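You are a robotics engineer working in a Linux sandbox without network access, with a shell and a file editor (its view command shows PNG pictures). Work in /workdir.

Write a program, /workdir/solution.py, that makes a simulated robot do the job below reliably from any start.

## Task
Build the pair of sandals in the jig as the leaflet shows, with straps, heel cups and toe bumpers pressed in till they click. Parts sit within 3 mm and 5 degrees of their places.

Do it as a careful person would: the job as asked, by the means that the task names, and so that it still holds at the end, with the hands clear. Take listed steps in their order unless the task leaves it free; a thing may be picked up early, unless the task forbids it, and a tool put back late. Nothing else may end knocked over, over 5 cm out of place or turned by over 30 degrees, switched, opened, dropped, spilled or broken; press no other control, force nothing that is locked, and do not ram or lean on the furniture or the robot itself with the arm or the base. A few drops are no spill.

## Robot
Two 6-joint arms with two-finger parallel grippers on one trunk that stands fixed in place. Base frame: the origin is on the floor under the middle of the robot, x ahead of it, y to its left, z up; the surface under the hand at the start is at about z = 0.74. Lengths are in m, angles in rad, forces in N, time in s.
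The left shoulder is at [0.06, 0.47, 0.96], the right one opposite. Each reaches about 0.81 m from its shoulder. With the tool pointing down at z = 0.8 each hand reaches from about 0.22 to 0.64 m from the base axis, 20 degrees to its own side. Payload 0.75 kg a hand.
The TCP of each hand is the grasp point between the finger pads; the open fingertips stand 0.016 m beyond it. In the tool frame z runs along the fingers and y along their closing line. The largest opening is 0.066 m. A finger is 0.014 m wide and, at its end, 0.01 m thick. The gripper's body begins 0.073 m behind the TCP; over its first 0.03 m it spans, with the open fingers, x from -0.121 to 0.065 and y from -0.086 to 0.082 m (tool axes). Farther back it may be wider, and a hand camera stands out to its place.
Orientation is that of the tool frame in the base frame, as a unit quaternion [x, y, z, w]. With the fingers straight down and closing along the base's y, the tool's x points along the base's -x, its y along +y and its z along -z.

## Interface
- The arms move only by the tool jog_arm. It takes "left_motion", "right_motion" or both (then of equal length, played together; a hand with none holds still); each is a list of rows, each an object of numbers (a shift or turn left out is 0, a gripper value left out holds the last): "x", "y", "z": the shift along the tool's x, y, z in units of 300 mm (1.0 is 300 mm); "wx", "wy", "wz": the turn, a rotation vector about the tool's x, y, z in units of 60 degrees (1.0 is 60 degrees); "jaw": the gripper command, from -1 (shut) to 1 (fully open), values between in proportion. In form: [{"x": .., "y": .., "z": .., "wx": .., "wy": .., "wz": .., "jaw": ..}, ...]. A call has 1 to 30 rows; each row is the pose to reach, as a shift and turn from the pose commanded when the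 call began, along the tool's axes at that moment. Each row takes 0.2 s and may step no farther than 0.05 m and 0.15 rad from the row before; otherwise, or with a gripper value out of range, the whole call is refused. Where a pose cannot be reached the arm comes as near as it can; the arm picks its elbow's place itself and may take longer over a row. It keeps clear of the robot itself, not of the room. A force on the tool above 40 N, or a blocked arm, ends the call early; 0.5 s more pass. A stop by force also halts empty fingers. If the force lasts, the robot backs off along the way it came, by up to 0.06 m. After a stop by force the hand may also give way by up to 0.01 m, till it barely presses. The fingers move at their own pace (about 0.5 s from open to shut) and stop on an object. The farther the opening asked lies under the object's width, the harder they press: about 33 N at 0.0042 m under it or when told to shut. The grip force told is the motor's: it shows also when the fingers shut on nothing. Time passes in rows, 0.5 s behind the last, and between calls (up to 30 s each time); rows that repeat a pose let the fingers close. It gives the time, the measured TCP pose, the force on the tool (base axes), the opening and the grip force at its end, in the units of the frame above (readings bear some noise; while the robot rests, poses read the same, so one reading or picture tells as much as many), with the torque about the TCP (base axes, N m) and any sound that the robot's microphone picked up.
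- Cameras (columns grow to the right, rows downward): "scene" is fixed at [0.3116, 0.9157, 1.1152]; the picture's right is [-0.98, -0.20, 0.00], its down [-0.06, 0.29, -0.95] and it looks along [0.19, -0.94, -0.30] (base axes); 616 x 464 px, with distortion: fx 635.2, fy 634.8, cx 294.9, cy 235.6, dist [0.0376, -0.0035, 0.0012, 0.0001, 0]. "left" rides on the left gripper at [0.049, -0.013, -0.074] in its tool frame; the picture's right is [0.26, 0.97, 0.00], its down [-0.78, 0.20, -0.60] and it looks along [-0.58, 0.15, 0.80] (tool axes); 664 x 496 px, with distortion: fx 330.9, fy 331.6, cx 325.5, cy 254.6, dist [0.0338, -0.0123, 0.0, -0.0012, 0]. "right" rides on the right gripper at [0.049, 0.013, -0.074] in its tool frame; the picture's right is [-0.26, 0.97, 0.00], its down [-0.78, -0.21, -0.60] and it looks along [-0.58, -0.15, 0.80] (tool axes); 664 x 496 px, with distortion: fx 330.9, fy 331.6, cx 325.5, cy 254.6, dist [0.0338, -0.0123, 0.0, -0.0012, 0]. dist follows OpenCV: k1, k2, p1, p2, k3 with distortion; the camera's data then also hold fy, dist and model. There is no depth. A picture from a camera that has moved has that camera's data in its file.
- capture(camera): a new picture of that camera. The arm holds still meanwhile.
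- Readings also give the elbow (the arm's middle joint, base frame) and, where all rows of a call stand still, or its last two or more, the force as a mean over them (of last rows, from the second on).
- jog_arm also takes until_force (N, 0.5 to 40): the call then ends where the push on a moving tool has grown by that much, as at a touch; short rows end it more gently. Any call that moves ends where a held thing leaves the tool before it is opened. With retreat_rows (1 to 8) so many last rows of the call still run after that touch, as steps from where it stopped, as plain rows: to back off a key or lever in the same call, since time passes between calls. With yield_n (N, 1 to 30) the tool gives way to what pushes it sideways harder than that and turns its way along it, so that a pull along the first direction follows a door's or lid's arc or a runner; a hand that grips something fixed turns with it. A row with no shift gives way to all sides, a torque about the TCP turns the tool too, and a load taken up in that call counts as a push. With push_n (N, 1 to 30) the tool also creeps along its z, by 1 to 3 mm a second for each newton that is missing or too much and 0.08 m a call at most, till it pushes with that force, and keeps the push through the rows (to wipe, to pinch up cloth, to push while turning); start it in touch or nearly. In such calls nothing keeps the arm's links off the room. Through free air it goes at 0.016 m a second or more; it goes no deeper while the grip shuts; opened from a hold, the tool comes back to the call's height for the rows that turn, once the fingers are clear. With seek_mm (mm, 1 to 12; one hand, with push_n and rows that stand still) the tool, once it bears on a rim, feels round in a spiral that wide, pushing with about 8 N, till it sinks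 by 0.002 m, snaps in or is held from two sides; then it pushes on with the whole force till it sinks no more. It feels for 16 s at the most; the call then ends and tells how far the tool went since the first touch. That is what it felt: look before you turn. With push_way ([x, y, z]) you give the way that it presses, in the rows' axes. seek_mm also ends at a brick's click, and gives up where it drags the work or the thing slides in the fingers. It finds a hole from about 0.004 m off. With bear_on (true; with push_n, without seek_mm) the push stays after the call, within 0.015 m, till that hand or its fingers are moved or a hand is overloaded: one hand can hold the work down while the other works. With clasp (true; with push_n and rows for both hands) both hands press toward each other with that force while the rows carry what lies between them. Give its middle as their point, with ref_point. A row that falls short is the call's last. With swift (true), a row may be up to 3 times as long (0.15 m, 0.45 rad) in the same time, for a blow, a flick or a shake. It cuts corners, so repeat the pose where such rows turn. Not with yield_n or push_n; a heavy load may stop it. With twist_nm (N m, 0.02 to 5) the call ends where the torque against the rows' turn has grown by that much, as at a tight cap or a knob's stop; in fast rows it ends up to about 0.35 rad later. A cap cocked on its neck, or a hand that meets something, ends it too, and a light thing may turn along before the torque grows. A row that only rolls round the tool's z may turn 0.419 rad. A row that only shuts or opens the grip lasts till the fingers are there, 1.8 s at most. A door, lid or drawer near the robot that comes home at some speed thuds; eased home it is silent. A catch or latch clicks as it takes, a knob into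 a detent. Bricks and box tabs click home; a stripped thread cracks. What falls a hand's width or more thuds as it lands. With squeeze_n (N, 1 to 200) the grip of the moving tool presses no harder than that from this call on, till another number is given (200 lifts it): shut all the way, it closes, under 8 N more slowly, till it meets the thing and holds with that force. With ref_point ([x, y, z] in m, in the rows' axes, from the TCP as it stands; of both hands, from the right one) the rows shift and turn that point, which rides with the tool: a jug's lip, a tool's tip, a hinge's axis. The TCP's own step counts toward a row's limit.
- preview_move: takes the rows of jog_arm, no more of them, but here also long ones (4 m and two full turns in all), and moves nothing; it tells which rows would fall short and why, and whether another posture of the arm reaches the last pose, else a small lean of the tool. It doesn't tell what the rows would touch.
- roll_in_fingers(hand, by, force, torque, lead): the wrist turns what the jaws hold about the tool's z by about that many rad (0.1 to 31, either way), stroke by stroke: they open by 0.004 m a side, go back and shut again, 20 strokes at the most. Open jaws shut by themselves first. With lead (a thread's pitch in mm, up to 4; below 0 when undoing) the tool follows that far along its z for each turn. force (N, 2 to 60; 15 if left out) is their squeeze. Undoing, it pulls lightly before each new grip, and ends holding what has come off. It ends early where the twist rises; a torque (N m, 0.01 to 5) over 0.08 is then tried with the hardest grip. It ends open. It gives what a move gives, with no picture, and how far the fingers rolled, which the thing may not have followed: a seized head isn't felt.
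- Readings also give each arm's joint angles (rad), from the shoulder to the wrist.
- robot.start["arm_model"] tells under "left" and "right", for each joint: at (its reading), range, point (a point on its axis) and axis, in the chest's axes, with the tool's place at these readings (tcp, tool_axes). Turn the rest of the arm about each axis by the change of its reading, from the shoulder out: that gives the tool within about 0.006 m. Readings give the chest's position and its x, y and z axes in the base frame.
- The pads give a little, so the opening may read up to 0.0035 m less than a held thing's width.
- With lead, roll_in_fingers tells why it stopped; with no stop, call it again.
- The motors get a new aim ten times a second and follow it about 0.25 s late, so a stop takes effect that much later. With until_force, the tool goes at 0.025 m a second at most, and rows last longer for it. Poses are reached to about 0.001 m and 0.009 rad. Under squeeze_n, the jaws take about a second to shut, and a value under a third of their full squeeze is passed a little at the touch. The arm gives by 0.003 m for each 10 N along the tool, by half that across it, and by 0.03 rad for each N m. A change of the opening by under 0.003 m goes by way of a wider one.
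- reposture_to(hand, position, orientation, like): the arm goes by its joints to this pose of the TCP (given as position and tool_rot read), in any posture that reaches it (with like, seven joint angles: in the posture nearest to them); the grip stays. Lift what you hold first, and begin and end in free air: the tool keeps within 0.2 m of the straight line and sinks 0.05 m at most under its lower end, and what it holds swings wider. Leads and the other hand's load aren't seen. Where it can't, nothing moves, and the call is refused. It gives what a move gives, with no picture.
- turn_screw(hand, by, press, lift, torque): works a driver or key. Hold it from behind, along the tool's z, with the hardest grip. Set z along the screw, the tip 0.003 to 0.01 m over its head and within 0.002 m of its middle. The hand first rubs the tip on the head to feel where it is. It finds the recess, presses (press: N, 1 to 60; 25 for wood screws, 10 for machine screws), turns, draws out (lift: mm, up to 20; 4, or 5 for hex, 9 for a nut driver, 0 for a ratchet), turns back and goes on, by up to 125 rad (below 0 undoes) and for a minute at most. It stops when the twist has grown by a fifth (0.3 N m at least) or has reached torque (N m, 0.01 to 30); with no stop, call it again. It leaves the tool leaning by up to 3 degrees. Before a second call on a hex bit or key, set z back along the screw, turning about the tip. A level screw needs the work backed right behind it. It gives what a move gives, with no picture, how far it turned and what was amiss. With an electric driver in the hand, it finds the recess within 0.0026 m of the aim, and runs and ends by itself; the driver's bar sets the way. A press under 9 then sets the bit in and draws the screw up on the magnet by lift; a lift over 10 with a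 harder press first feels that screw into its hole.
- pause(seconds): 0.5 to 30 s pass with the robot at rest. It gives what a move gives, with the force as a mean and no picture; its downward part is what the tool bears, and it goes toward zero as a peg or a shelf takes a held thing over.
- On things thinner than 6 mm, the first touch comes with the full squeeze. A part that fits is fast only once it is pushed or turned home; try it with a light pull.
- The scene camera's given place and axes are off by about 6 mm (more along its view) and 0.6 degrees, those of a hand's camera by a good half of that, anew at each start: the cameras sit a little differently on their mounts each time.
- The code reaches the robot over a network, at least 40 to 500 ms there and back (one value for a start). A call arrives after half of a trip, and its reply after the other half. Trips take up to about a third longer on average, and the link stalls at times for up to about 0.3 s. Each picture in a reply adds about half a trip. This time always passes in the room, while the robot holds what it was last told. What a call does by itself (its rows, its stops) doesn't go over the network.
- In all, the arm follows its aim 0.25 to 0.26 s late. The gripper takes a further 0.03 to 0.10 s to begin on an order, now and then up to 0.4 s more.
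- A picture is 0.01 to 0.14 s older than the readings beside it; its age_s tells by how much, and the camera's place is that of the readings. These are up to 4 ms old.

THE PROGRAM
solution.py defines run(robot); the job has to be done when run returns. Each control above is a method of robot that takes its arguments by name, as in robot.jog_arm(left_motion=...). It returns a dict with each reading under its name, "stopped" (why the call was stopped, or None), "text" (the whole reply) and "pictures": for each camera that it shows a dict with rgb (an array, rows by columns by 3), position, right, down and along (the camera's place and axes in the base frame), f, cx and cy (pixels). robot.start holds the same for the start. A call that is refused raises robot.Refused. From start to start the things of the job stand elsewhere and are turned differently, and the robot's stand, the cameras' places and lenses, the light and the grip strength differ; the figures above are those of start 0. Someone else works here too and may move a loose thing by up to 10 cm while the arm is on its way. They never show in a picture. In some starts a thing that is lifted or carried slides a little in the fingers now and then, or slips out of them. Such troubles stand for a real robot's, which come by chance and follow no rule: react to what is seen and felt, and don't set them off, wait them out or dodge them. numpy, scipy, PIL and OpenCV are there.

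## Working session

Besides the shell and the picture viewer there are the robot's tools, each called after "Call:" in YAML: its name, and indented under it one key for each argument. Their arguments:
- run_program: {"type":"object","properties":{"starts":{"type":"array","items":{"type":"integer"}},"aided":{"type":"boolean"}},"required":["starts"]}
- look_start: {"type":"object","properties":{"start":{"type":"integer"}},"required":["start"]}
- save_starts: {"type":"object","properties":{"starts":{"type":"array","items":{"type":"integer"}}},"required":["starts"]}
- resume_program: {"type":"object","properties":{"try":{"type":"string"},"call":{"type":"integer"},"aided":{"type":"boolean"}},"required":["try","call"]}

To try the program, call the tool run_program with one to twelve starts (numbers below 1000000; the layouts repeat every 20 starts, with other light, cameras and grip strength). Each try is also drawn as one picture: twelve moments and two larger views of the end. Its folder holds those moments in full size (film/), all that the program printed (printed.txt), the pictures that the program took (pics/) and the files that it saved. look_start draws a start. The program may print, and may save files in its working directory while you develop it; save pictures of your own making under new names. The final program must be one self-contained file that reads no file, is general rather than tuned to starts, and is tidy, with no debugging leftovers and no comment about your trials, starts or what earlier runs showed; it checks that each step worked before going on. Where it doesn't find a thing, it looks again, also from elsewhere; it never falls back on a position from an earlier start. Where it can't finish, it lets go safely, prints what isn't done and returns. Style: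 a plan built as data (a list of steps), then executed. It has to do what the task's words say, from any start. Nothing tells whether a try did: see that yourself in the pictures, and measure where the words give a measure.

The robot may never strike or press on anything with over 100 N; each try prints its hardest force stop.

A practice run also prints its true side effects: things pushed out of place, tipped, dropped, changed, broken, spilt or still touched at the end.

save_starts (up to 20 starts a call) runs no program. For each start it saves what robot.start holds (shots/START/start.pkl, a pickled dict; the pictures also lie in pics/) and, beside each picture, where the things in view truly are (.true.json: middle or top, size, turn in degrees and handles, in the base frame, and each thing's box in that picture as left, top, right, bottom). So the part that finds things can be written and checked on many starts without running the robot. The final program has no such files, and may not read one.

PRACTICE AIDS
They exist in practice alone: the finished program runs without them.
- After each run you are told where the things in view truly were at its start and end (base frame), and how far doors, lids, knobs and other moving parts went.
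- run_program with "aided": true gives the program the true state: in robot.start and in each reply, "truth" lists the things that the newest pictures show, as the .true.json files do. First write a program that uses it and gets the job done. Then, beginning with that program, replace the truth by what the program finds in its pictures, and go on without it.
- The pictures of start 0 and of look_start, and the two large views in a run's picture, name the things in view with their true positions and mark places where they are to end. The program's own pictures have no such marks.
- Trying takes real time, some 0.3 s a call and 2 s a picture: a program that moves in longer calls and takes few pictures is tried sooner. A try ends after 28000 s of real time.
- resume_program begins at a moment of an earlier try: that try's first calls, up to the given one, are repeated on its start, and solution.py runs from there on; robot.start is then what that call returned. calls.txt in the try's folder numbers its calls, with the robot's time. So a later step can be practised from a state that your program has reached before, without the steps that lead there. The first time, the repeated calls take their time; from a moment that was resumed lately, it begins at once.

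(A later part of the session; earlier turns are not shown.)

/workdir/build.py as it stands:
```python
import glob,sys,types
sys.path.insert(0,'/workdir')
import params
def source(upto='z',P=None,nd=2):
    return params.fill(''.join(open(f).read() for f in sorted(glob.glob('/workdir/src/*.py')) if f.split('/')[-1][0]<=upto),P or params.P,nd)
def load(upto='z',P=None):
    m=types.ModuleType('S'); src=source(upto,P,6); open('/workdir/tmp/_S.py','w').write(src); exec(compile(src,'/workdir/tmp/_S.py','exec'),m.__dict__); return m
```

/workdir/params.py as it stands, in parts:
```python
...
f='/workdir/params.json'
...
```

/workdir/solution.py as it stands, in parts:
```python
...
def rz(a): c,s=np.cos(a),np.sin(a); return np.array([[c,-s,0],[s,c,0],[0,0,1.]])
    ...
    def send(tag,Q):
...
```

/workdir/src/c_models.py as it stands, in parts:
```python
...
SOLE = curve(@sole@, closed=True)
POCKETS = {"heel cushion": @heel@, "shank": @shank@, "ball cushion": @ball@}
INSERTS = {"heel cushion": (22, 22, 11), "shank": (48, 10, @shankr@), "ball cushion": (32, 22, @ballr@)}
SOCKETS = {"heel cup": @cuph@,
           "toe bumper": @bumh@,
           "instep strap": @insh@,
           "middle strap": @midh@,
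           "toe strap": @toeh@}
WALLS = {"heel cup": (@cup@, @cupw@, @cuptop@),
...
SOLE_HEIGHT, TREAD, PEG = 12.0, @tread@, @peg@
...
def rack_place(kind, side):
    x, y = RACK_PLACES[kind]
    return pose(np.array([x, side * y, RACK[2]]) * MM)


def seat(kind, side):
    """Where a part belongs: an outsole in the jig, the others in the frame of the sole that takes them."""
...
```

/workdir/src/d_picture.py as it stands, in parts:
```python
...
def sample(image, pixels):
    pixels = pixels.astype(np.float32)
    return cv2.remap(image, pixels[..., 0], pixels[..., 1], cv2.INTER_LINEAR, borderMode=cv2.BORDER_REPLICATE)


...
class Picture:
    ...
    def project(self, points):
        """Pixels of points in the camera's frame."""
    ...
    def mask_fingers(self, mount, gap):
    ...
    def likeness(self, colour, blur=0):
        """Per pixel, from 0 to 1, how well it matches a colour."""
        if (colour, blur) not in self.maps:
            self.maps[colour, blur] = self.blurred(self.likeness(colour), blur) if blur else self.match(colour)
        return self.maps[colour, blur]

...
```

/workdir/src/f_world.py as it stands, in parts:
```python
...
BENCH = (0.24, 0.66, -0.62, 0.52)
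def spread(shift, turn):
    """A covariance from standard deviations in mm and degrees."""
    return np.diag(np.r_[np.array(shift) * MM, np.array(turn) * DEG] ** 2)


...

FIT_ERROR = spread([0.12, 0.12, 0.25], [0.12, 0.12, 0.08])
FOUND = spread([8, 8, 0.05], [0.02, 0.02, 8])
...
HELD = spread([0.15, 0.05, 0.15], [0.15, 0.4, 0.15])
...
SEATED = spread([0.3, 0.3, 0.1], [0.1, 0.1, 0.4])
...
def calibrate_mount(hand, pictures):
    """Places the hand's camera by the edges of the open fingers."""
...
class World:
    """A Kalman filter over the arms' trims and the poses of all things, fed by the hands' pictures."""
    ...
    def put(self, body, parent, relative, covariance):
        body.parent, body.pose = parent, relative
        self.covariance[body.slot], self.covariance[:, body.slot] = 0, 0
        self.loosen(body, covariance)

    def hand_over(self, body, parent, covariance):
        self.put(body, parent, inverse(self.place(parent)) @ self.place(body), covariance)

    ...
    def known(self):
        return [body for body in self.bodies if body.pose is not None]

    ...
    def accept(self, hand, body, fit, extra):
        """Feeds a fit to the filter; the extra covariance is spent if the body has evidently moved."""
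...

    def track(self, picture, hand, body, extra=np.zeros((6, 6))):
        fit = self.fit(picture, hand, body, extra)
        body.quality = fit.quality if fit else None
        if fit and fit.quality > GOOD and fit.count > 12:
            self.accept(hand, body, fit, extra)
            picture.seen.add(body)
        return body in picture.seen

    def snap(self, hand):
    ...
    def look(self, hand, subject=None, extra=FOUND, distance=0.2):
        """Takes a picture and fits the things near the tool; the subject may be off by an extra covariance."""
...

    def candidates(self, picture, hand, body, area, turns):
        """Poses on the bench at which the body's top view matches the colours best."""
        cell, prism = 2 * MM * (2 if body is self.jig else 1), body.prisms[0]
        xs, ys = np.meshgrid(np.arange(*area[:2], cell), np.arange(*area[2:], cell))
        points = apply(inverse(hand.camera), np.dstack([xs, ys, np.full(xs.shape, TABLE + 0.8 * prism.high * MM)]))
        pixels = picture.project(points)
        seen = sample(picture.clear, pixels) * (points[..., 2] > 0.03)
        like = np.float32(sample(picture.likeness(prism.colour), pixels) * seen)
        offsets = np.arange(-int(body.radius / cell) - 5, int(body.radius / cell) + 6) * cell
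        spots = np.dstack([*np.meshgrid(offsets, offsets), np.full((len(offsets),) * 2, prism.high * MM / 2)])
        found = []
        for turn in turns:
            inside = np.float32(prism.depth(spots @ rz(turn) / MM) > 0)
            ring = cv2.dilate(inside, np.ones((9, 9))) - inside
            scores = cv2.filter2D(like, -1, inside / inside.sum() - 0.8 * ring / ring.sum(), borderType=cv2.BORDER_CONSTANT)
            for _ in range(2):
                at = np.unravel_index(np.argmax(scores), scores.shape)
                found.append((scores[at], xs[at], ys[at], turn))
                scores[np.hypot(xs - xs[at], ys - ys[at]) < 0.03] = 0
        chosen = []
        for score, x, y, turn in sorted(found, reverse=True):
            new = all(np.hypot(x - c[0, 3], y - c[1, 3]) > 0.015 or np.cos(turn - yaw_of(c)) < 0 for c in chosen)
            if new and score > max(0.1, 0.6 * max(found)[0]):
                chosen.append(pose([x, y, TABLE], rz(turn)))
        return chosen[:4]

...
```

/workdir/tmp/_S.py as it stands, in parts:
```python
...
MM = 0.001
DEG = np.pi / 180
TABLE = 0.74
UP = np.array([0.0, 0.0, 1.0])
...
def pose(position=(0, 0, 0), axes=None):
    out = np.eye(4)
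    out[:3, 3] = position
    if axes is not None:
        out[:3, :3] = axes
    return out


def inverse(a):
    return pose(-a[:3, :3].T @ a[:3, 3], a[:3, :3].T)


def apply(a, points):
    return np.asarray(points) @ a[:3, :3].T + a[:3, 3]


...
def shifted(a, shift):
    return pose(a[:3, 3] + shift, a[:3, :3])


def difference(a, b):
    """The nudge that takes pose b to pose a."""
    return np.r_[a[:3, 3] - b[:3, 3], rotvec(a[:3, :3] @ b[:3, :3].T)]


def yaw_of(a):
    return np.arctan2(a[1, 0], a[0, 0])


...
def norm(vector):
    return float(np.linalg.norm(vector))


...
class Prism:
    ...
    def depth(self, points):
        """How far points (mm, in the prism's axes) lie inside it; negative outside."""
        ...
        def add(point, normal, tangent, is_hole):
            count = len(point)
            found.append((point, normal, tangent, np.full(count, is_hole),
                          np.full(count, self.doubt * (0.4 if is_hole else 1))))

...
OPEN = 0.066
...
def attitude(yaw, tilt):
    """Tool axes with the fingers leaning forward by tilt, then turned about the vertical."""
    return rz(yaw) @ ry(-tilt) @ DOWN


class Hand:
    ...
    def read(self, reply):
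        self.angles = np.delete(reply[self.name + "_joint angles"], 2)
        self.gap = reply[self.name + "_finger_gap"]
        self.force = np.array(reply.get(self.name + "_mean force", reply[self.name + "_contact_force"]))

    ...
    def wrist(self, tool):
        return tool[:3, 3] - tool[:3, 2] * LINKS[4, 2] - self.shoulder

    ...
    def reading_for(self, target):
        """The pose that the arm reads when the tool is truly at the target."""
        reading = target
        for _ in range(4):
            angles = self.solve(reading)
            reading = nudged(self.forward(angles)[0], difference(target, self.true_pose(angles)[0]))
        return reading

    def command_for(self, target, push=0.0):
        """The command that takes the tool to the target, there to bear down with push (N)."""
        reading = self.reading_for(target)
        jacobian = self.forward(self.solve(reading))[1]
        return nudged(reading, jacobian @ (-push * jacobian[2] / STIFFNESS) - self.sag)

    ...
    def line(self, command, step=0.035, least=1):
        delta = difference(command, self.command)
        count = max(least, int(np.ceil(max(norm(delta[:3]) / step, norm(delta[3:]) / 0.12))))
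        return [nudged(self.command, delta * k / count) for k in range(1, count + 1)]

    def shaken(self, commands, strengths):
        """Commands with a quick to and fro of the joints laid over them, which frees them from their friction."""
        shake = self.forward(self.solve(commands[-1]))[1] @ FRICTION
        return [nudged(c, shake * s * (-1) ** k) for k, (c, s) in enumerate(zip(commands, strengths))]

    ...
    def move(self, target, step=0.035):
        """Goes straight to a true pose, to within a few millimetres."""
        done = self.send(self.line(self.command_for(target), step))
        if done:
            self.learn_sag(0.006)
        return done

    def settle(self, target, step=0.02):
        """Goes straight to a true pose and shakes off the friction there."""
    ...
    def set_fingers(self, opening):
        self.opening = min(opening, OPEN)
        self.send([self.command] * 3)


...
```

View /workdir/tmp/m1.png

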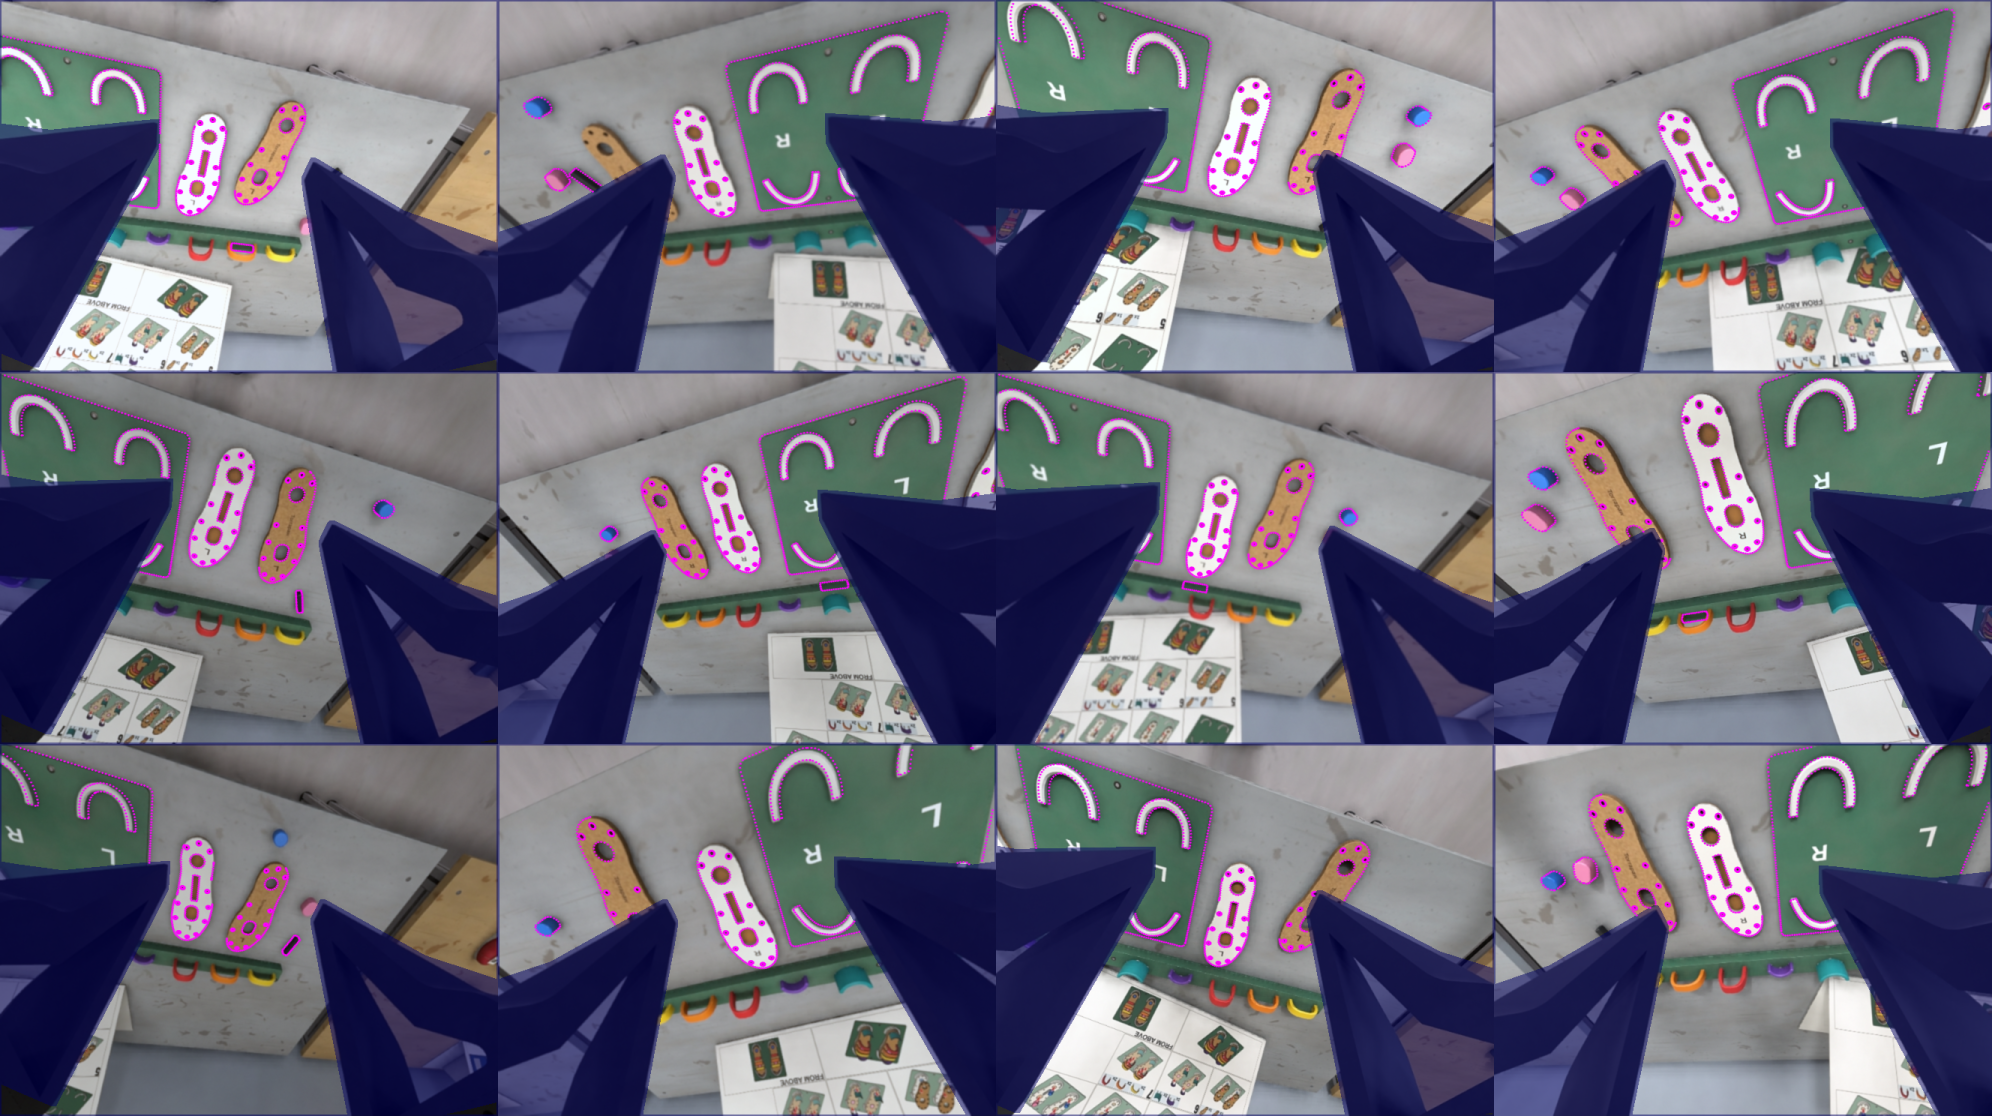

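```bash
cd /workdir; python - <<'E'
s=open('src/f_world.py').read()
a=s.index("    def candidates("); 
s=s[:a]+'''    def occupied(self, points, but=()):
        """Which points lie inside a known thing."""
        out = np.zeros(points.shape[:-1], bool)
        for body in self.known():
            if body not in but:
                out |= body.holds(apply(inverse(self.place(body)), points))
        return out

    def candidates(self, picture, hand, body, area, turns):
        """Poses on the bench at which the body's top view matches the colours best."""
        cell, prism = np.clip(body.radius / 30, 2 * MM, 4 * MM), body.prisms[0]
        xs, ys = np.meshgrid(np.arange(*area[:2], cell), np.arange(*area[2:], cell))
        points = np.dstack([xs, ys, np.full(xs.shape, TABLE + 0.8 * prism.high * MM)])
        free = ~self.occupied(points, [other for other in self.known() if other not in picture.seen])
        points = apply(inverse(hand.camera), points)
        pixels = picture.project(points)
        like = np.float32(sample(picture.likeness(prism.colour) * picture.clear, pixels) * (points[..., 2] > 0.03) * free)
        offsets = np.arange(-int(body.radius / cell) - 5, int(body.radius / cell) + 6) * cell
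        spots = np.dstack([*np.meshgrid(offsets, offsets), np.full((len(offsets),) * 2, prism.high * MM / 2)])
        found = []
        for turn in turns:
            inside = np.float32(prism.depth(spots @ rz(turn) / MM) > 0)
            ring = cv2.dilate(inside, np.ones((7, 7))) - inside
            scores = cv2.filter2D(like, -1, inside / inside.sum() - 0.8 * ring / ring.sum(), borderType=cv2.BORDER_CONSTANT)
            for _ in range(2):
                at = np.unravel_index(np.argmax(scores), scores.shape)
                found.append((scores[at], xs[at], ys[at], turn))
                scores[np.hypot(xs - xs[at], ys - ys[at]) < 0.03] = 0
        chosen = []
        for score, x, y, turn in sorted(found, reverse=True):
            new = all(np.hypot(x - c[0, 3], y - c[1, 3]) > 0.015 or np.cos(turn - yaw_of(c)) < 0 for c in chosen)
            if new and score > max(0.1, 0.6 * max(found)[0]):
                chosen.append(pose([x, y, TABLE], rz(turn)))
        return chosen[:4]

    def search(self, picture, hand, body, area):
        """Seeks a thing anywhere in an area (x from, x to, y from, y to) of the picture."""
        half, step = {"jig": (30, 10), "heel cushion": (0, 1), "shank": (90, 15), "ball cushion": (90, 20)}.get(body.kind, (180, 12))
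        twin, doubt = self.parts.get((body.kind, -body.side)), FOUND * (25 if body is self.jig else 1)
        trials = []
        for guess in self.candidates(picture, hand, body, area, np.arange(-half, half + 1, step) * DEG):
            if twin is None or twin.pose is None or norm(self.place(twin)[:3, 3] - guess[:3, 3]) > 0.025:
                self.put(body, None, guess, doubt)
                fit = self.fit(picture, hand, body, NOTHING)
                if fit and fit.quality > 0.7 and fit.count > (100 if body.radius > 0.05 else 20):
                    trials.append((fit.quality, fit, guess))
        if not trials:
            body.pose = None
            return False
        _, fit, guess = max(trials, key=lambda trial: trial[0])
        self.put(body, None, guess, doubt)
        self.accept(hand, body, fit, NOTHING)
        body.quality = fit.quality
        picture.seen.add(body)
        return True


'''
s=s.replace("extra=np.zeros((6, 6))","extra=NOTHING").replace("FIT_ERROR = spread","NOTHING = np.zeros((6, 6))\nFIT_ERROR = spread")
open('src/f_world.py','w').write(s)
s=open('src/c_models.py').read()
s=s.rstrip()+'''

    def holds(self, points):
        return np.any([prism.depth(points @ prism.axes / MM) > 0 for prism in self.prisms], 0)


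'''
open('src/c_models.py','w').write(s)
E
cat > src/g_job.py <<'E'
# ---------------------------------------------------------------- the job

Step = namedtuple("Step", "kind side hand")
PLAN = [Step("outsole", 1, 1), Step("outsole", -1, -1),
        Step("shank", -1, -1), Step("shank", 1, 1),
        Step("heel cushion", 1, 1), Step("ball cushion", 1, 1), Step("heel cushion", -1, -1), Step("ball cushion", -1, -1),
        Step("footbed", -1, -1), Step("footbed", 1, 1),
        Step("heel cup", 1, -1), Step("heel cup", -1, -1), Step("toe bumper", -1, -1), Step("toe bumper", 1, 1),
        Step("toe strap", 1, 1), Step("middle strap", 1, 1), Step("instep strap", 1, 1),
        Step("toe strap", -1, -1), Step("middle strap", -1, -1), Step("instep strap", -1, -1)]

Hold = namedtuple("Hold", "contact width turn")
HOLDS = {"outsole": [Hold((-26, 0, 7.5), 52, 0)],
         "footbed": [Hold((-26, 0, 7.5), 52, 0)],
         "shank": [Hold((0, 0, 11), 10, 0), Hold((0, 0, 11), 48, 90)],
         "heel cushion": [Hold((0, 0, 14), 22, turn) for turn in range(0, 180, 15)],
         "ball cushion": [Hold((0, 0, 14), 22, 0), Hold((0, 0, 14), 32, 90)],
         "heel cup": [Hold((7.5, 0, 22), 47, 0)],
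         "toe bumper": [Hold((-5.5, 0, 10), 44, 0)],
         "instep strap": [Hold((0, 0, 14), 48, 0)],
         "middle strap": [Hold((0, 0, 9), 60, 0)],
         "toe strap": [Hold((0, 0, 8), 60, 0)]}
ENTRY = {"outsole": 7, "footbed": 12, **dict.fromkeys(INSERTS, 8), **dict.fromkeys(SOCKETS, PEG)}
PAD = np.array([3.0, 0, 12]) * MM
EASY_REACH = 0.592
Grasp = namedtuple("Grasp", "tool width twist")


class Trouble(Exception):
    pass


def finger_cloud(opening, margin):
    """Points in and around the lower ends of both fingers, in the tool frame."""
    back, across, out, side = (v.ravel() for v in np.meshgrid(np.linspace(0, 0.04, 14), np.linspace(0, 1, 6), np.linspace(0, 1, 4), (1, -1)))
    x = -0.001 - 0.36 * back - margin + across * (0.01 + 0.55 * back + 2 * margin)
    return np.c_[x, side * (opening / 2 + out * (0.46 * back + margin)), 0.016 - back]


class Builder:
    def __init__(self, robot):
        self.world = World(robot)
        self.hands = self.world.hands

    def lookout(self, hand, x=0.35, y=0.27, z=1.0):
        return pose([x, hand.side * y - 0.05, z], attitude(0, 0))

    def area(self, side):
        return BENCH[:2] + ((-0.05, BENCH[3]) if side > 0 else (BENCH[2], -0.05))

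    def survey(self):
        world = self.world
        for hand in self.hands.values():
            hand.settle(self.lookout(hand, 0.33, 0.19), 0.035)
            picture = world.snap(hand)
            if not calibrate_mount(hand, [picture]):
                raise Trouble("fingers not seen")
            picture.mask_fingers(hand.mount, hand.gap)
            if world.jig.pose is None:
                if not world.search(picture, hand, world.jig, BENCH):
                    raise Trouble("jig not seen")
                world.put(world.rack, None, world.jig.pose @ pose([0.18, 0, 0]), spread([15, 15, 0.05], [0.02, 0.02, 2]))
                for (kind, side), part in world.parts.items():
                    if kind in SOCKETS:
                        world.put(part, world.rack, rack_place(kind, side), SEATED)
            else:
                world.track(picture, hand, world.jig)
            for body in [world.rack] + [p for p in world.known() if p.parent is world.rack and p.side == hand.side]:
                world.track(picture, hand, body)
            loose = [p for (kind, side), p in world.parts.items() if side == hand.side and kind not in SOCKETS]
            for x, y in ((0.36, 0.36), (0.42, 0.36), (0.30, 0.30)):
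                for part in loose:
                    if part.pose is None:
                        world.search(picture, hand, part, self.area(hand.side))
                if all(part.pose is not None for part in loose) and x != 0.36:
                    break
                hand.move(self.lookout(hand, x, y))
                picture = world.look(hand, distance=0.6)
            self.note("survey", hand.name, [(str(p), p.quality, p.pose is not None and np.round(p.pose[:2, 3], 4)) for p in loose])

    def note(self, *words):
        pass

    def base_of(self, part):
        """What a part is fitted into."""
        if part.kind == "outsole":
            return self.world.jig
        return self.world.parts["footbed" if part.kind in SOCKETS else "outsole", part.side]

    def goal(self, part, twist=0.0):
        return self.world.place(self.base_of(part)) @ seat(part.kind, part.side) @ pose(axes=rz(twist))

    def choose_grasp(self, hand, part):
        """The most upright hold that the arm reaches both where the part is and where it goes, with room for the fingers."""
        world, options = self.world, []
        start = world.place(part)
        twists = {"heel cushion": range(0, 360, 15), "ball cushion": (0, 180), "shank": (0, 180)}.get(part.kind, (0,))
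        for hold in HOLDS[part.kind]:
            for flip in (0, 180) if part.kind in INSERTS else (-12, 0, 12) if part.kind == "heel cup" else (0,):
                for tilt in range(10, 60, 3):
                    tool = pose(np.array(hold.contact) * MM, attitude((hold.turn + flip) * DEG, tilt * DEG)) @ pose(-PAD)
                    if part.kind == "heel cup":
                        tool = pose(np.array(hold.contact) * MM, rz(0) @ attitude(flip * DEG, tilt * DEG)) @ pose(-PAD)
                    heading = np.arctan2((start @ tool)[1, 2], (start @ tool)[0, 2])
                    twist = min(twists, key=lambda t: -np.cos(yaw_of(self.goal(part, t * DEG)) + (hold.turn + flip + 15 * hand.side) * DEG)) * DEG
                    stretch = max(norm(hand.wrist(hand.reading_for(p @ tool))) for p in (start, self.goal(part, twist)))
                    if stretch < EASY_REACH or tilt > 55:
                        blocked = sum(world.occupied(apply(start @ tool, finger_cloud(hold.width * MM + 0.012, m)), [part]).any() for m in (0, 0.002, 0.005))
                        cost = tilt + 40 * blocked + 25 * (1 - np.cos(heading + 0.3 * hand.side)) + 3000 * max(0, stretch - EASY_REACH)
                        cost += 15 * (hold.turn == 90 and part.kind != "heel cushion") + abs(flip) * (part.kind == "heel cup")
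                        options.append((cost, Grasp(tool, hold.width * MM, twist), tilt, flip, hold.turn))
                        break
        best = min(options, key=lambda option: option[0])
        self.note("grasp", str(part), best[0], best[2:], best[1].twist)
        return best[1]

    def skyline(self, a, b, radius, but):
        """The top of the tallest thing within radius of the way from a to b."""
        top, way = TABLE, np.linspace(a, b, 30)
        for body in self.world.known():
            if body not in but:
                place = self.world.place(body)
                local = apply(inverse(place), np.c_[way[:, :2], np.full(len(way), place[2, 3])])
                if np.linalg.norm((np.clip(local, *body.box) - local)[:, :2], axis=1).min() < radius:
                    top = max(top, apply(place, list(itertools.product(*body.box.T)))[:, 2].max())
        return top

    def travel(self, hand, target):
        """Goes up, over everything on the way, and stops above the target."""
        tool, load = hand.tool, hand.load
        hang, radius = 0.022, 0.055
        if load is not None:
            corners = apply(self.world.place(load), list(itertools.product(*load.box.T))) - tool[:3, 3]
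            hang, radius = max(hang, -corners[:, 2].min()), max(radius, np.linalg.norm(corners[:, :2], axis=1).max() + 0.01)
        height = self.skyline(tool[:3, 3], target[:3, 3], radius, [load]) + hang + 0.014
        if tool[2, 3] < height - 0.005:
            hand.move(shifted(tool, UP * (height - tool[2, 3])))
        return hand.move(shifted(target, UP * max(0, height - target[2, 3])))

    def park(self, hand):
        if hand.side * (hand.tool[1, 3] + 0.05) < 0.25:
            self.travel(hand, pose([0.38, hand.side * 0.3 - 0.05, 0.92], attitude(0, 10 * DEG)))

    def reach(self, hand, target, tolerance=1.2 * MM, tries=3):
        for _ in range(tries):
            hand.settle(target)
            miss = difference(hand.tool, target)
            self.note("reach", np.round(miss[:3] / MM, 1), np.round(miss[3:] / DEG, 1))
            if norm(miss[:3]) < tolerance:
                return True
        return False

    def pick(self, hand, part):
        world = self.world
        grasp = self.choose_grasp(hand, part)
        hand.opening = OPEN
        lift = UP * max(0.03, part.box[1, 2] - grasp.tool[2, 3] + 0.032)
        self.travel(hand, shifted(world.place(part) @ grasp.tool, lift))
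        hand.opening = min(OPEN, grasp.width + 0.016)
        hand.settle(shifted(world.place(part) @ grasp.tool, lift))
        if part not in world.look(hand, part, FOUND if part.parent is None else SEATED).seen:
            raise Trouble(f"{part} not seen")
        self.reach(hand, world.place(part) @ grasp.tool, 1.5 * MM)
        hand.set_fingers(0)
        self.note("gap", hand.gap, grasp.width)
        if part.parent is None:
            middle = inverse(hand.tool) @ world.place(part)
            part.pose = shifted(part.pose, -hand.tool[:3, 1] * apply(middle, apply(grasp.tool, PAD))[1])
        world.look(hand, part, spread([2, 2, 0], [0, 0, 4]) if part.parent is None else SEATED)
        world.hand_over(part, hand, HELD * 4)
        hand.load = part
        self.note("held", np.round(difference(inverse(part.pose), grasp.tool) / np.repeat([MM, DEG], 3), 1))
        if part.kind in SOCKETS:
            way = hand.line(hand.command_for(shifted(hand.tool, UP * 0.025)), 0.004)
            hand.send(hand.shaken(way, [1.2] * len(way)))
        return grasp

    def miss(self, part, grasp):
        """How far the part is from its seat: mm and degrees."""
        return difference(self.world.place(part), self.goal(part, grasp.twist)) / np.repeat([MM, DEG], 3)

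    def tool_for(self, part, grasp, height):
        return shifted(self.goal(part, grasp.twist), UP * height * MM) @ inverse(part.pose)

    def sink(self, hand, part, grasp, height, push, shake=1.3):
        way = hand.line(hand.command_for(self.tool_for(part, grasp, height), push), 0.002, 3)
        hand.send(hand.shaken(way + way[-1:] * 4, [shake] * len(way) + [shake, shake * .7, shake * .35, 0]))
        self.note("sink", height, push, np.round(self.miss(part, grasp), 1), hand.force, hand.reply["stopped"], [line for line in hand.reply["text"].split("\n") if "click" in line or "sound" in line])
        return self.miss(part, grasp)[2]

    def fit_in(self, hand, part, grasp):
        world, entry = self.world, ENTRY[part.kind]
        hover = entry + (7 if part.radius > 0.05 else 5)
        self.travel(hand, self.tool_for(part, grasp, hover + 8))
        world.look(hand)
        for attempt in range(4):
            for _ in range(4):
                hand.settle(self.tool_for(part, grasp, hover))
                picture = world.look(hand)
                miss = self.miss(part, grasp)
                self.note("hover", np.round(miss, 1), part.quality, [(str(b), round(b.quality, 2)) for b in picture.seen])
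                if norm(miss[:2]) < 0.9 and abs(miss[5]) * DEG * part.radius < 1.0 * MM:
                    break
            if self.sink(hand, part, grasp, entry - 5, 0) < entry - 3:
                break
            world.look(hand)
            self.note("blocked", np.round(self.miss(part, grasp), 1))
        self.sink(hand, part, grasp, 0, 3)
        if part.kind in SOCKETS:
            for push in (8, 14, 20, 26):
                self.sink(hand, part, grasp, 0, push, 0.8)
                if "click" in hand.reply["text"]:
                    break
            hand.send(hand.line(hand.command_for(hand.tool)))
        world.look(hand)
        self.note("in", np.round(self.miss(part, grasp), 1))
        hand.set_fingers(grasp.width + 0.016)
        hand.load = None
        world.hand_over(part, self.base_of(part), spread([1, 1, 2], [1.5, 1.5, 1]))
        hand.opening = min(OPEN, grasp.width + 0.016)
        hand.move(shifted(hand.tool, UP * max(0.03, part.box[1, 2] + 0.01)))
        world.look(hand, part, spread([2, 2, 3], [2, 2, 2]))
        self.note("placed", str(part), np.round(self.miss(part, grasp), 1), part.quality)

    def do(self, step):
        hand, part = self.hands[step.hand], self.world.parts[step.kind, step.side]
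        self.park(self.hands[-step.hand])
        self.fit_in(hand, part, self.pick(hand, part))


def run(robot):
    builder = Builder(robot)
    builder.survey()
    for step in PLAN:
        builder.do(step)
    for hand in builder.hands.values():
        builder.park(hand)
E
cat > dev.py <<'E'


# ================= development harness (not part of the final program)
import pickle as _pk, time as _tm, sys as _sys, os as _os, traceback as _tb


class _Rec:
    def __init__(self, robot):
        self._r, self.start, self.Refused, self.n, self.t, self.pics = robot, robot.start, robot.Refused, 0, 0, 0
        self.f = open("rec.pkl", "wb")
        self._dump("start", {}, robot.start)

    def _dump(self, name, kw, r):
        r = dict(r)
        if r.get("pictures"):
            r["pictures"] = {c: dict(p, rgb=cv2.imencode(".png", p["rgb"], [cv2.IMWRITE_PNG_COMPRESSION, 1])[1]) for c, p in r["pictures"].items()}
        _pk.dump((name, kw, r), self.f); self.f.flush()

    def __getattr__(self, name):
        def call(**kw):
            r = getattr(self._r, name)(**kw)
            self.n += 1; self.t = r.get("time", self.t); self.pics += name == "capture"
            self.last = r
            self._dump(name, kw, r)
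            return r
        return call


def _note(self, *words):
    r = self.world.robot
    print(f"[{r.n} p{r.pics} {r.t:.0f}s]", *words, flush=True)


Builder.note = _note
_run = run


def run(robot):
    np.set_printoptions(suppress=True, linewidth=200)
    cv2.setNumThreads(1)
    t = _tm.time()
    _run(_Rec(robot))
    print("real", round(_tm.time() - t), "cpu", round(_tm.process_time()))
E
cat > mk.py <<'E'
import build,sys
src=build.source()
if 'final' not in sys.argv: src='import os\nfor _k in("OMP_NUM_THREADS","OPENBLAS_NUM_THREADS"): os.environ[_k]="1"\n'+src+open('/workdir/dev.py').read()
open('/workdir/solution.py','w').write(src); compile(src,'solution.py','exec'); print(len(src.split('\n')),'lines')
E
python mk.py
```

```text
1257 lines
```

Call:
run_program:
  starts: [0,1,2]
  aided: true

```text
start 0: the program ran to its end; ended at 1760 s after 950 calls; force stops 0; side effects: none; picture: runs/007_start0/film.png
truly, at the start (base frame, m): left outsole middle [0.487, 0.14, 0.746], turned -4.0 degrees; left footbed middle [0.445, 0.25, 0.746], turned -10.0 degrees; heel cushion middle [0.517, 0.38, 0.75], turned 15.0 degrees; ball cushion middle [0.579, 0.366, 0.75], turned 7.0 degrees; shank middle [0.464, 0.372, 0.747], turned -29.0 degrees; right outsole middle [0.482, -0.233, 0.746], turned -4.0 degrees; right footbed middle [0.48, -0.358, 0.746], turned 10.0 degrees; heel cushion middle [0.343, -0.425, 0.75], turned 29.0 degrees; ball cushion middle [0.455, -0.483, 0.75], turned 1.0 degrees; shank middle [0.467, -0.441, 0.747], turned 24.0 degrees; heel cup middle [0.64, -0.007, 0.77], turned 0.0 degrees; toe bumper middle [0.64, 0.076, 0.762], turned 0.0 degrees; instep strap middle [0.64, 0.159, 0.777], turned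 0.0 degrees; middle strap middle [0.64, 0.242, 0.772], turned 0.0 degrees; toe strap middle [0.64, 0.325, 0.768], turned 0.0 degrees; heel cup middle [0.64, -0.093, 0.77], turned 0.0 degrees
truly, at the end (base frame, m): left outsole middle [0.465, 0.01, 0.751], turned 0.0 degrees; left footbed middle [0.465, 0.011, 0.763], turned 0.0 degrees; heel cushion middle [0.4, 0.013, 0.76], turned 23.0 degrees; ball cushion middle [0.501, 0.011, 0.76], turned 1.0 degrees; right outsole middle [0.464, -0.111, 0.751], turned 0.0 degrees; right footbed middle [0.499, -0.283, 0.746], turned 9.0 degrees; heel cushion middle [0.4, -0.113, 0.76], turned 28.0 degrees; ball cushion middle [0.5, -0.111, 0.763], turned 2.0 degrees; shank middle [0.451, -0.113, 0.761], turned 1.0 degrees; heel cup middle [0.64, -0.007, 0.77], turned -2.0 degrees; toe bumper middle [0.556, 0.001, 0.787], turned 0.0 degrees; instep strap middle [0.426, 0.006, 0.777], turned -26.0 degrees; middle strap middle [0.483, 0.012, 0.78], turned 0.0 degrees; toe strap middle [0.515, 0.009, 0.775], turned 0.0 degrees; heel cup middle [0.378, -0.112, 0.777], turned 0.0 degrees; toe bumper middle [0.551, -0.105, 0.775], turned 17.0 degrees
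('right ball cushion', 0.51)]
[923 p369 1704s] hover [-0.7 -0.5 21.3 -0.2 -0.   0.2] 0.625960478300678 [('rack', 0.96), ('jig', 0.77), ('right toe bumper', 0.99), ('right heel cushion', 0.94), ('right instep strap', 0.63), ('right middle strap', 0.49), ('left middle strap', 0.77)]
[924 p369 1708s] sink 12.530000000000001 0 [ 0.5  1.7 18.7  0.4 -0.3  0.1] [1.  0.3 0. ] None []
[925 p370 1708s] blocked [ 0.2  1.6 18.8  0.5 -0.3  0.1]
[927 p371 1712s] hover [-0.5  0.  22.   0.1 -0.1  0.1] 0.6240852794282187 [('rack', 0.95), ('jig', 0.74), ('right toe bumper', 0.93), ('right heel cushion', 0.99), ('right instep strap', 0.62), ('right middle strap', 0.47), ('left middle strap', 0.79)]
[928 p371 1716s] sink 12.530000000000001 0 [ 1.   1.5 17.1  0.6 -0.2 -0.1] [-0.5 -0.1  1.5] None []
[929 p372 1716s] blocked [ 0.7  1.4 16.7  0.6 -0.2 -0. ]
[931 p373 1719s] hover [ 0.5 -0.8 21.1 -0.2  0.   0. ] 0.6331971161627477 [('rack', 0.96), ('jig', 0.82), ('right toe bumper', 0.95), ('right instep strap', 0.63), ('right middle strap', 0.48), ('left middle strap', 0.79)]
[933 p374 1723s] hover [-0.8  1.1 22.2  0.1  0.3 -0.1] 0.6326946522478418 [('rack', 0.96), ('jig', 0.71), ('right toe bumper', 0.94), ('right heel cushion', 0.98), ('right instep strap', 0.63), ('right middle strap', 0.46), ('left middle strap', 0.8)]
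[935 p375 1727s] hover [ 1.2  0.4 22.8  0.1 -0.2  0. ] 0.6291195260809148 [('rack', 0.96), ('jig', 0.81), ('right toe bumper', 0.95), ('right instep strap', 0.63), ('right middle strap', 0.48), ('left middle strap', 0.73)]
[937 p376 1731s] hover [-1.   1.8 22.5  0.3  0.1  0. ] 0.6448175943684147 [('rack', 0.97), ('jig', 0.84), ('right toe bumper', 0.92), ('right instep strap', 0.64), ('right middle strap', 0.56), ('left middle strap', 0.79)]
[938 p376 1735s] sink 12.530000000000001 0 [ 1.2 -0.4 19.8  0.1 -0.3 -0.1] [-2.4 -1.5  0.7] None []
[939 p377 1735s] blocked [ 2.1  0.2 20.4  0.2 -0.5 -0.1]
[940 p377 1740s] sink 0 3 [-0.4 -1.   3.7  0.1 -0.1 -0.2] [0.4 0.  0.6] None []
[941 p377 1742s] sink 0 8 [ 0.5  0.   2.5  0.2 -0.1 -0.2] [ 0.5 -0.2  2.4] None []
[942 p377 1745s] sink 0 14 [ 0.9 -0.4 -1.6  0.3 -0.1 -0.1] [3.9 4.2 7.4] None []
[943 p377 1748s] sink 0 20 [ 0.4  0.  -2.1  0.1 -0.1 -0. ] [ 2.9  3.8 13.9] None []
[944 p377 1750s] sink 0 26 [ 0.2  0.1 -1.9 -0.1  0.2 -0. ] [ 0.4  0.4 19.7] None []
[946 p378 1752s] in [ 0.4 -0.9 -1.1 -0.1 -0.2 -0.2]
[949 p379 1756s] placed right instep strap [ 0.2 -1.2 -1.1 -0.6 -0.9 -0.2] 0.8377250019144857
real 2107 cpu 275

start 1: the program ran to its end; ended at 1630 s after 891 calls; force stops 0; side effects: none; picture: runs/007_start1/film.png
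truly, at the start (base frame, m): left outsole middle [0.469, 0.135, 0.746], turned 1.0 degrees; left footbed middle [0.428, 0.257, 0.746], turned 8.0 degrees; heel cushion middle [0.356, 0.366, 0.75], turned 2.0 degrees; ball cushion middle [0.415, 0.388, 0.75], turned 22.0 degrees; shank middle [0.585, 0.354, 0.747], turned -19.0 degrees; right outsole middle [0.451, -0.249, 0.746], turned 2.0 degrees; right footbed middle [0.438, -0.359, 0.746], turned 10.0 degrees; heel cushion middle [0.386, -0.485, 0.75], turned -12.0 degrees; ball cushion middle [0.437, -0.47, 0.75], turned 3.0 degrees; shank middle [0.557, -0.475, 0.747], turned 11.0 degrees; heel cup middle [0.64, -0.007, 0.77], turned 0.0 degrees; toe bumper middle [0.64, 0.076, 0.762], turned 0.0 degrees; instep strap middle [0.64, 0.159, 0.777], turned 0.0 degrees; middle strap middle [0.64, 0.242, 0.772], turned 0.0 degrees; toe strap middle [0.64, 0.325, 0.768], turned 0.0 degrees; heel cup middle [0.64, -0.093, 0.77], turned 0.0 degrees
truly, at the end (base frame, m): left outsole middle [0.465, 0.01, 0.751], turned 0.0 degrees; left footbed middle [0.474, -0.031, 0.762], turned 4.0 degrees; heel cushion middle [0.4, 0.013, 0.76], turned -5.0 degrees; ball cushion middle [0.501, 0.011, 0.76], turned 1.0 degrees; shank middle [0.449, 0.013, 0.757], turned 0.0 degrees; right outsole middle [0.464, -0.11, 0.751], turned 0.0 degrees; right footbed middle [0.464, -0.111, 0.768], turned 0.0 degrees; ball cushion middle [0.501, -0.111, 0.76], turned 0.0 degrees; heel cup middle [0.64, -0.007, 0.77], turned 0.0 degrees; toe bumper middle [0.593, 0.026, 0.753], turned -155.0 degrees; instep strap middle [0.43, 0.034, 0.77], turned -139.0 degrees; middle strap middle [0.445, 0.036, 0.764], turned 79.0 degrees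; toe strap middle [0.524, -0.033, 0.776], turned 4.0 degrees; heel cup middle [0.379, -0.112, 0.785], turned 1.0 degrees; toe bumper middle [0.551, -0.106, 0.772], turned -1.0 degrees; instep strap middle [0.451, -0.112, 0.789], turned 0.0 degrees
0.55), ('right toe bumper', 0.76), ('right footbed', 0.74), ('right middle strap', 0.7), ('right ball cushion', 0.76)]
[851 p338 1551s] hover [-0.4 -0.5 21.5 -0.2 -0.   0.2] 0.7032443649407186 [('rack', 0.81), ('jig', 0.7), ('right toe strap', 0.48), ('right toe bumper', 0.81), ('right footbed', 0.72), ('right middle strap', 0.7), ('right ball cushion', 0.75)]
[852 p338 1555s] sink 12.530000000000001 0 [ 1.   1.6 20.9  0.4 -0.4  0.2] [-2.3 -2.3 -0.1] None []
[853 p339 1555s] blocked [ 1.6  2.2 21.4  0.4 -0.5  0.1]
[854 p339 1560s] sink 0 3 [ 1.   0.2  4.1  0.4 -0.2  0.2] [-2.1 -2.3  0.9] None []
[855 p339 1562s] sink 0 8 [ 0.8  0.1  2.   0.2 -0.3  0.3] [1.4 1.  4.5] None []
[856 p339 1565s] sink 0 14 [ 0.8  0.   2.3  0.2 -0.2 -0.1] [-0.7  0.3  8.5] None []
[857 p339 1568s] sink 0 20 [ 1.5  0.7 -1.2  0.2 -0.2 -0. ] [ 3.1  5.3 14.3] None []
[858 p339 1570s] sink 0 26 [ 1.7  1.4 -0.4  0.4 -0.3  0. ] [ 4.8  4.4 21.4] None []
[860 p340 1572s] in [ 0.5  0.4 -0.3  0.4 -0.1  0.1]
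[863 p341 1576s] placed right middle strap [ 0.4  0.2  0.2  1.8 -1.2  0. ] 0.7813584368406354
[863 p341 1576s] grasp right instep strap 11.13197447081177 (10, 0, 0) 0.0
[868 p342 1586s] reach [-1.4  0.5 -0.1] [-0.   0.3 -0.2]
[869 p342 1588s] gap 0.0467 0.048
[870 p343 1588s] held [-1.   0.1  0.8  0.1  0.  -0.3]
[876 p345 1598s] hover [ 1.2 -2.4 31.2 -0.2 -0.8 -0.3] 0.7235660040257411 [('rack', 0.88), ('jig', 0.76), ('right toe strap', 0.58), ('right toe bumper', 0.68), ('right footbed', 0.8), ('right instep strap', 0.72), ('right middle strap', 0.71), ('right ball cushion', 0.75)]
[878 p346 1603s] hover [-0.4  0.8 19.9  0.2  0.  -0.1] 0.7239271355252179 [('rack', 0.9), ('jig', 0.86), ('right toe strap', 0.83), ('right toe bumper', 0.84), ('right footbed', 0.67), ('right instep strap', 0.72), ('right middle strap', 0.61)]
[879 p346 1607s] sink 12.530000000000001 0 [ 0.5  0.4 13.8  0.3 -0.1  0. ] [-0.3 -1.1  1. ] None []
[880 p346 1610s] sink 0 3 [-0.1 -0.5 -0.3 -0.1 -0.1  0.1] [1.5 1.  3.6] None []
[881 p346 1612s] sink 0 8 [ 0.1  0.  -1.4  0.1 -0.   0.1] [-0.7 -1.3  6.2] None []
[882 p346 1615s] sink 0 14 [ 0.   0.1 -2.1 -0.1  0.1 -0.1] [ 1.2  2.1 15.2] None []
[883 p346 1618s] sink 0 20 [-0.2 -0.2 -2.3 -0.4  0.3 -0.1] [ 0.2 -0.3 19.8] None []
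[884 p346 1620s] sink 0 26 [-0.1 -0.  -2.8 -0.3  0.3 -0.1] [-2.4 -2.1 24.2] None []
[886 p347 1621s] in [-0.   0.2 -2.1 -0.3 -0.9  0.1]
[889 p348 1626s] placed right instep strap [ 0.5  0.1 -1.1 -0.2 -2.4  0. ] 0.7281188626087741
real 1967 cpu 244

start 2: the program crashed; ended at 260 s after 154 calls; force stops 0; side effects: none; picture: runs/007_start2/film.png
truly, at the start (base frame, m): left outsole middle [0.439, 0.132, 0.746], turned -3.0 degrees; left footbed middle [0.439, 0.242, 0.746], turned 9.0 degrees; heel cushion middle [0.36, 0.371, 0.75], turned 4.0 degrees; ball cushion middle [0.477, 0.375, 0.75], turned -14.0 degrees; shank middle [0.573, 0.323, 0.747], turned 23.0 degrees; right outsole middle [0.46, -0.241, 0.746], turned -2.0 degrees; right footbed middle [0.455, -0.344, 0.746], turned -2.0 degrees; heel cushion middle [0.427, -0.468, 0.75], turned -11.0 degrees; ball cushion middle [0.479, -0.49, 0.75], turned 9.0 degrees; shank middle [0.562, -0.458, 0.747], turned -6.0 degrees; heel cup middle [0.64, -0.007, 0.77], turned 0.0 degrees; toe bumper middle [0.64, 0.076, 0.762], turned 0.0 degrees; instep strap middle [0.64, 0.159, 0.777], turned 0.0 degrees; middle strap middle [0.64, 0.242, 0.772], turned 0.0 degrees; toe strap middle [0.64, 0.325, 0.768], turned 0.0 degrees; heel cup middle [0.64, -0.093, 0.77], turned 0.0 degrees
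truly, at the end (base frame, m): left outsole middle [0.465, 0.01, 0.751], turned 0.0 degrees; left footbed middle [0.439, 0.242, 0.746], turned 9.0 degrees; heel cushion middle [0.36, 0.371, 0.75], turned 4.0 degrees; ball cushion middle [0.477, 0.375, 0.75], turned -14.0 degrees; shank middle [0.584, 0.25, 0.747], turned 5.0 degrees; right outsole middle [0.465, -0.109, 0.751], turned 0.0 degrees; right footbed middle [0.455, -0.344, 0.746], turned -2.0 degrees; heel cushion middle [0.427, -0.468, 0.75], turned -11.0 degrees; ball cushion middle [0.479, -0.49, 0.75], turned 9.0 degrees; shank middle [0.45, -0.112, 0.757], turned 1.0 degrees; heel cup middle [0.64, -0.007, 0.77], turned 0.0 degrees; toe bumper middle [0.64, 0.076, 0.762], turned 0.0 degrees; middle strap middle [0.64, 0.242, 0.772], turned 0.0 degrees; toe strap middle [0.64, 0.325, 0.768], turned 0.0 degrees; heel cup middle [0.64, -0.093, 0.77], turned 0.0 degrees; toe bumper middle [0.64, -0.176, 0.762], turned 0.0 degrees
r', 0.99), ('right outsole', 0.78), ('right shank', 0.62)]
[128 p55 219s] sink 3 0 [ 0.8  1.   6.7  0.4 -0.3  0. ] [2.3 1.9 0. ] None []
[129 p56 219s] blocked [-1.5  1.1  8.4  1.   0.4 -0.2]
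[131 p57 222s] hover [-0.3 -1.1 11.4 -0.5  1.9 -0.3] 0.6371062735169808 [('rack', 0.85), ('jig', 0.95), ('right toe bumper', 0.95), ('right outsole', 0.76), ('right shank', 0.64)]
[133 p58 225s] hover [ 0.5 -1.  10.8  0.1  0.1 -0.1] 0.5797219296571348 [('rack', 0.83), ('jig', 0.94), ('right toe bumper', 0.99), ('right outsole', 0.77), ('right shank', 0.58)]
[135 p59 228s] hover [-1.7 -0.1 12.3 -0.   0.5  0. ] 0.6419091133583358 [('rack', 0.84), ('jig', 0.95), ('right toe bumper', 0.98), ('right outsole', 0.8), ('right shank', 0.64)]
[137 p60 232s] hover [ 0.2  0.7 13.2  0.3  0.1 -0.3] 0.6538042834115959 [('rack', 0.88), ('jig', 0.94), ('right toe bumper', 0.91), ('right outsole', 0.8), ('right shank', 0.65)]
[138 p60 235s] sink 3 0 [ 1.9  1.8 10.8  0.7 -0.6 -0.1] [-0.5 -0.1  1.5] None []
[139 p61 235s] blocked [ 2.1  2.  10.6  0.8 -0.5 -0.1]
[141 p62 238s] hover [-0.3 -1.4 12.3 -0.1  0.1 -0.2] 0.6356126776898051 [('rack', 0.88), ('jig', 0.94), ('right toe bumper', 0.95), ('right outsole', 0.78), ('right shank', 0.64)]
[143 p63 242s] hover [ 0.1  0.7 14.6  0.1  0.   0.2] 0.6470227567660346 [('rack', 0.9), ('jig', 0.94), ('right toe bumper', 0.96), ('right outsole', 0.82), ('right shank', 0.65)]
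[144 p63 245s] sink 3 0 [ 0.6  1.8  7.3  0.7 -0.4 -0.1] [-0.9 -0.8  0.7] None []
[145 p64 245s] blocked [-0.3  1.1  7.5  0.8 -0.9  0.1]
[146 p64 248s] sink 0 3 [-0.7  0.7  6.   0.1 -0.3 -0.2] [-1.6 -3.2  3.1] None []
[147 p65 248s] in [-0.6  0.9  6.7  0.1 -0.1 -0.2]
[150 p66 252s] placed right shank [ 1.4 -1.1  0.9 -5.3  0.6  0.7] 0.9252270974035126
[151 p66 255s] grasp left shank 15.673711103131682 (10, 0, 0) 0.0
Traceback (most recent call last):
  File "solution.py", line 1255, in run
    _run(_Rec(robot))
    ~~~~^^^^^^^^^^^^^
  File "solution.py", line 1211, in run
    builder.do(step)
    ~~~~~~~~~~^^^^^^
  File "solution.py", line 1204, in do
    self.fit_in(hand, part, self.pick(hand, part))
                            ~~~~~~~~~^^^^^^^^^^^^
  File "solution.py", line 1138, in pick
    raise Trouble(f"{part} not seen")
<run_path>.Trouble: left shank not seen
```

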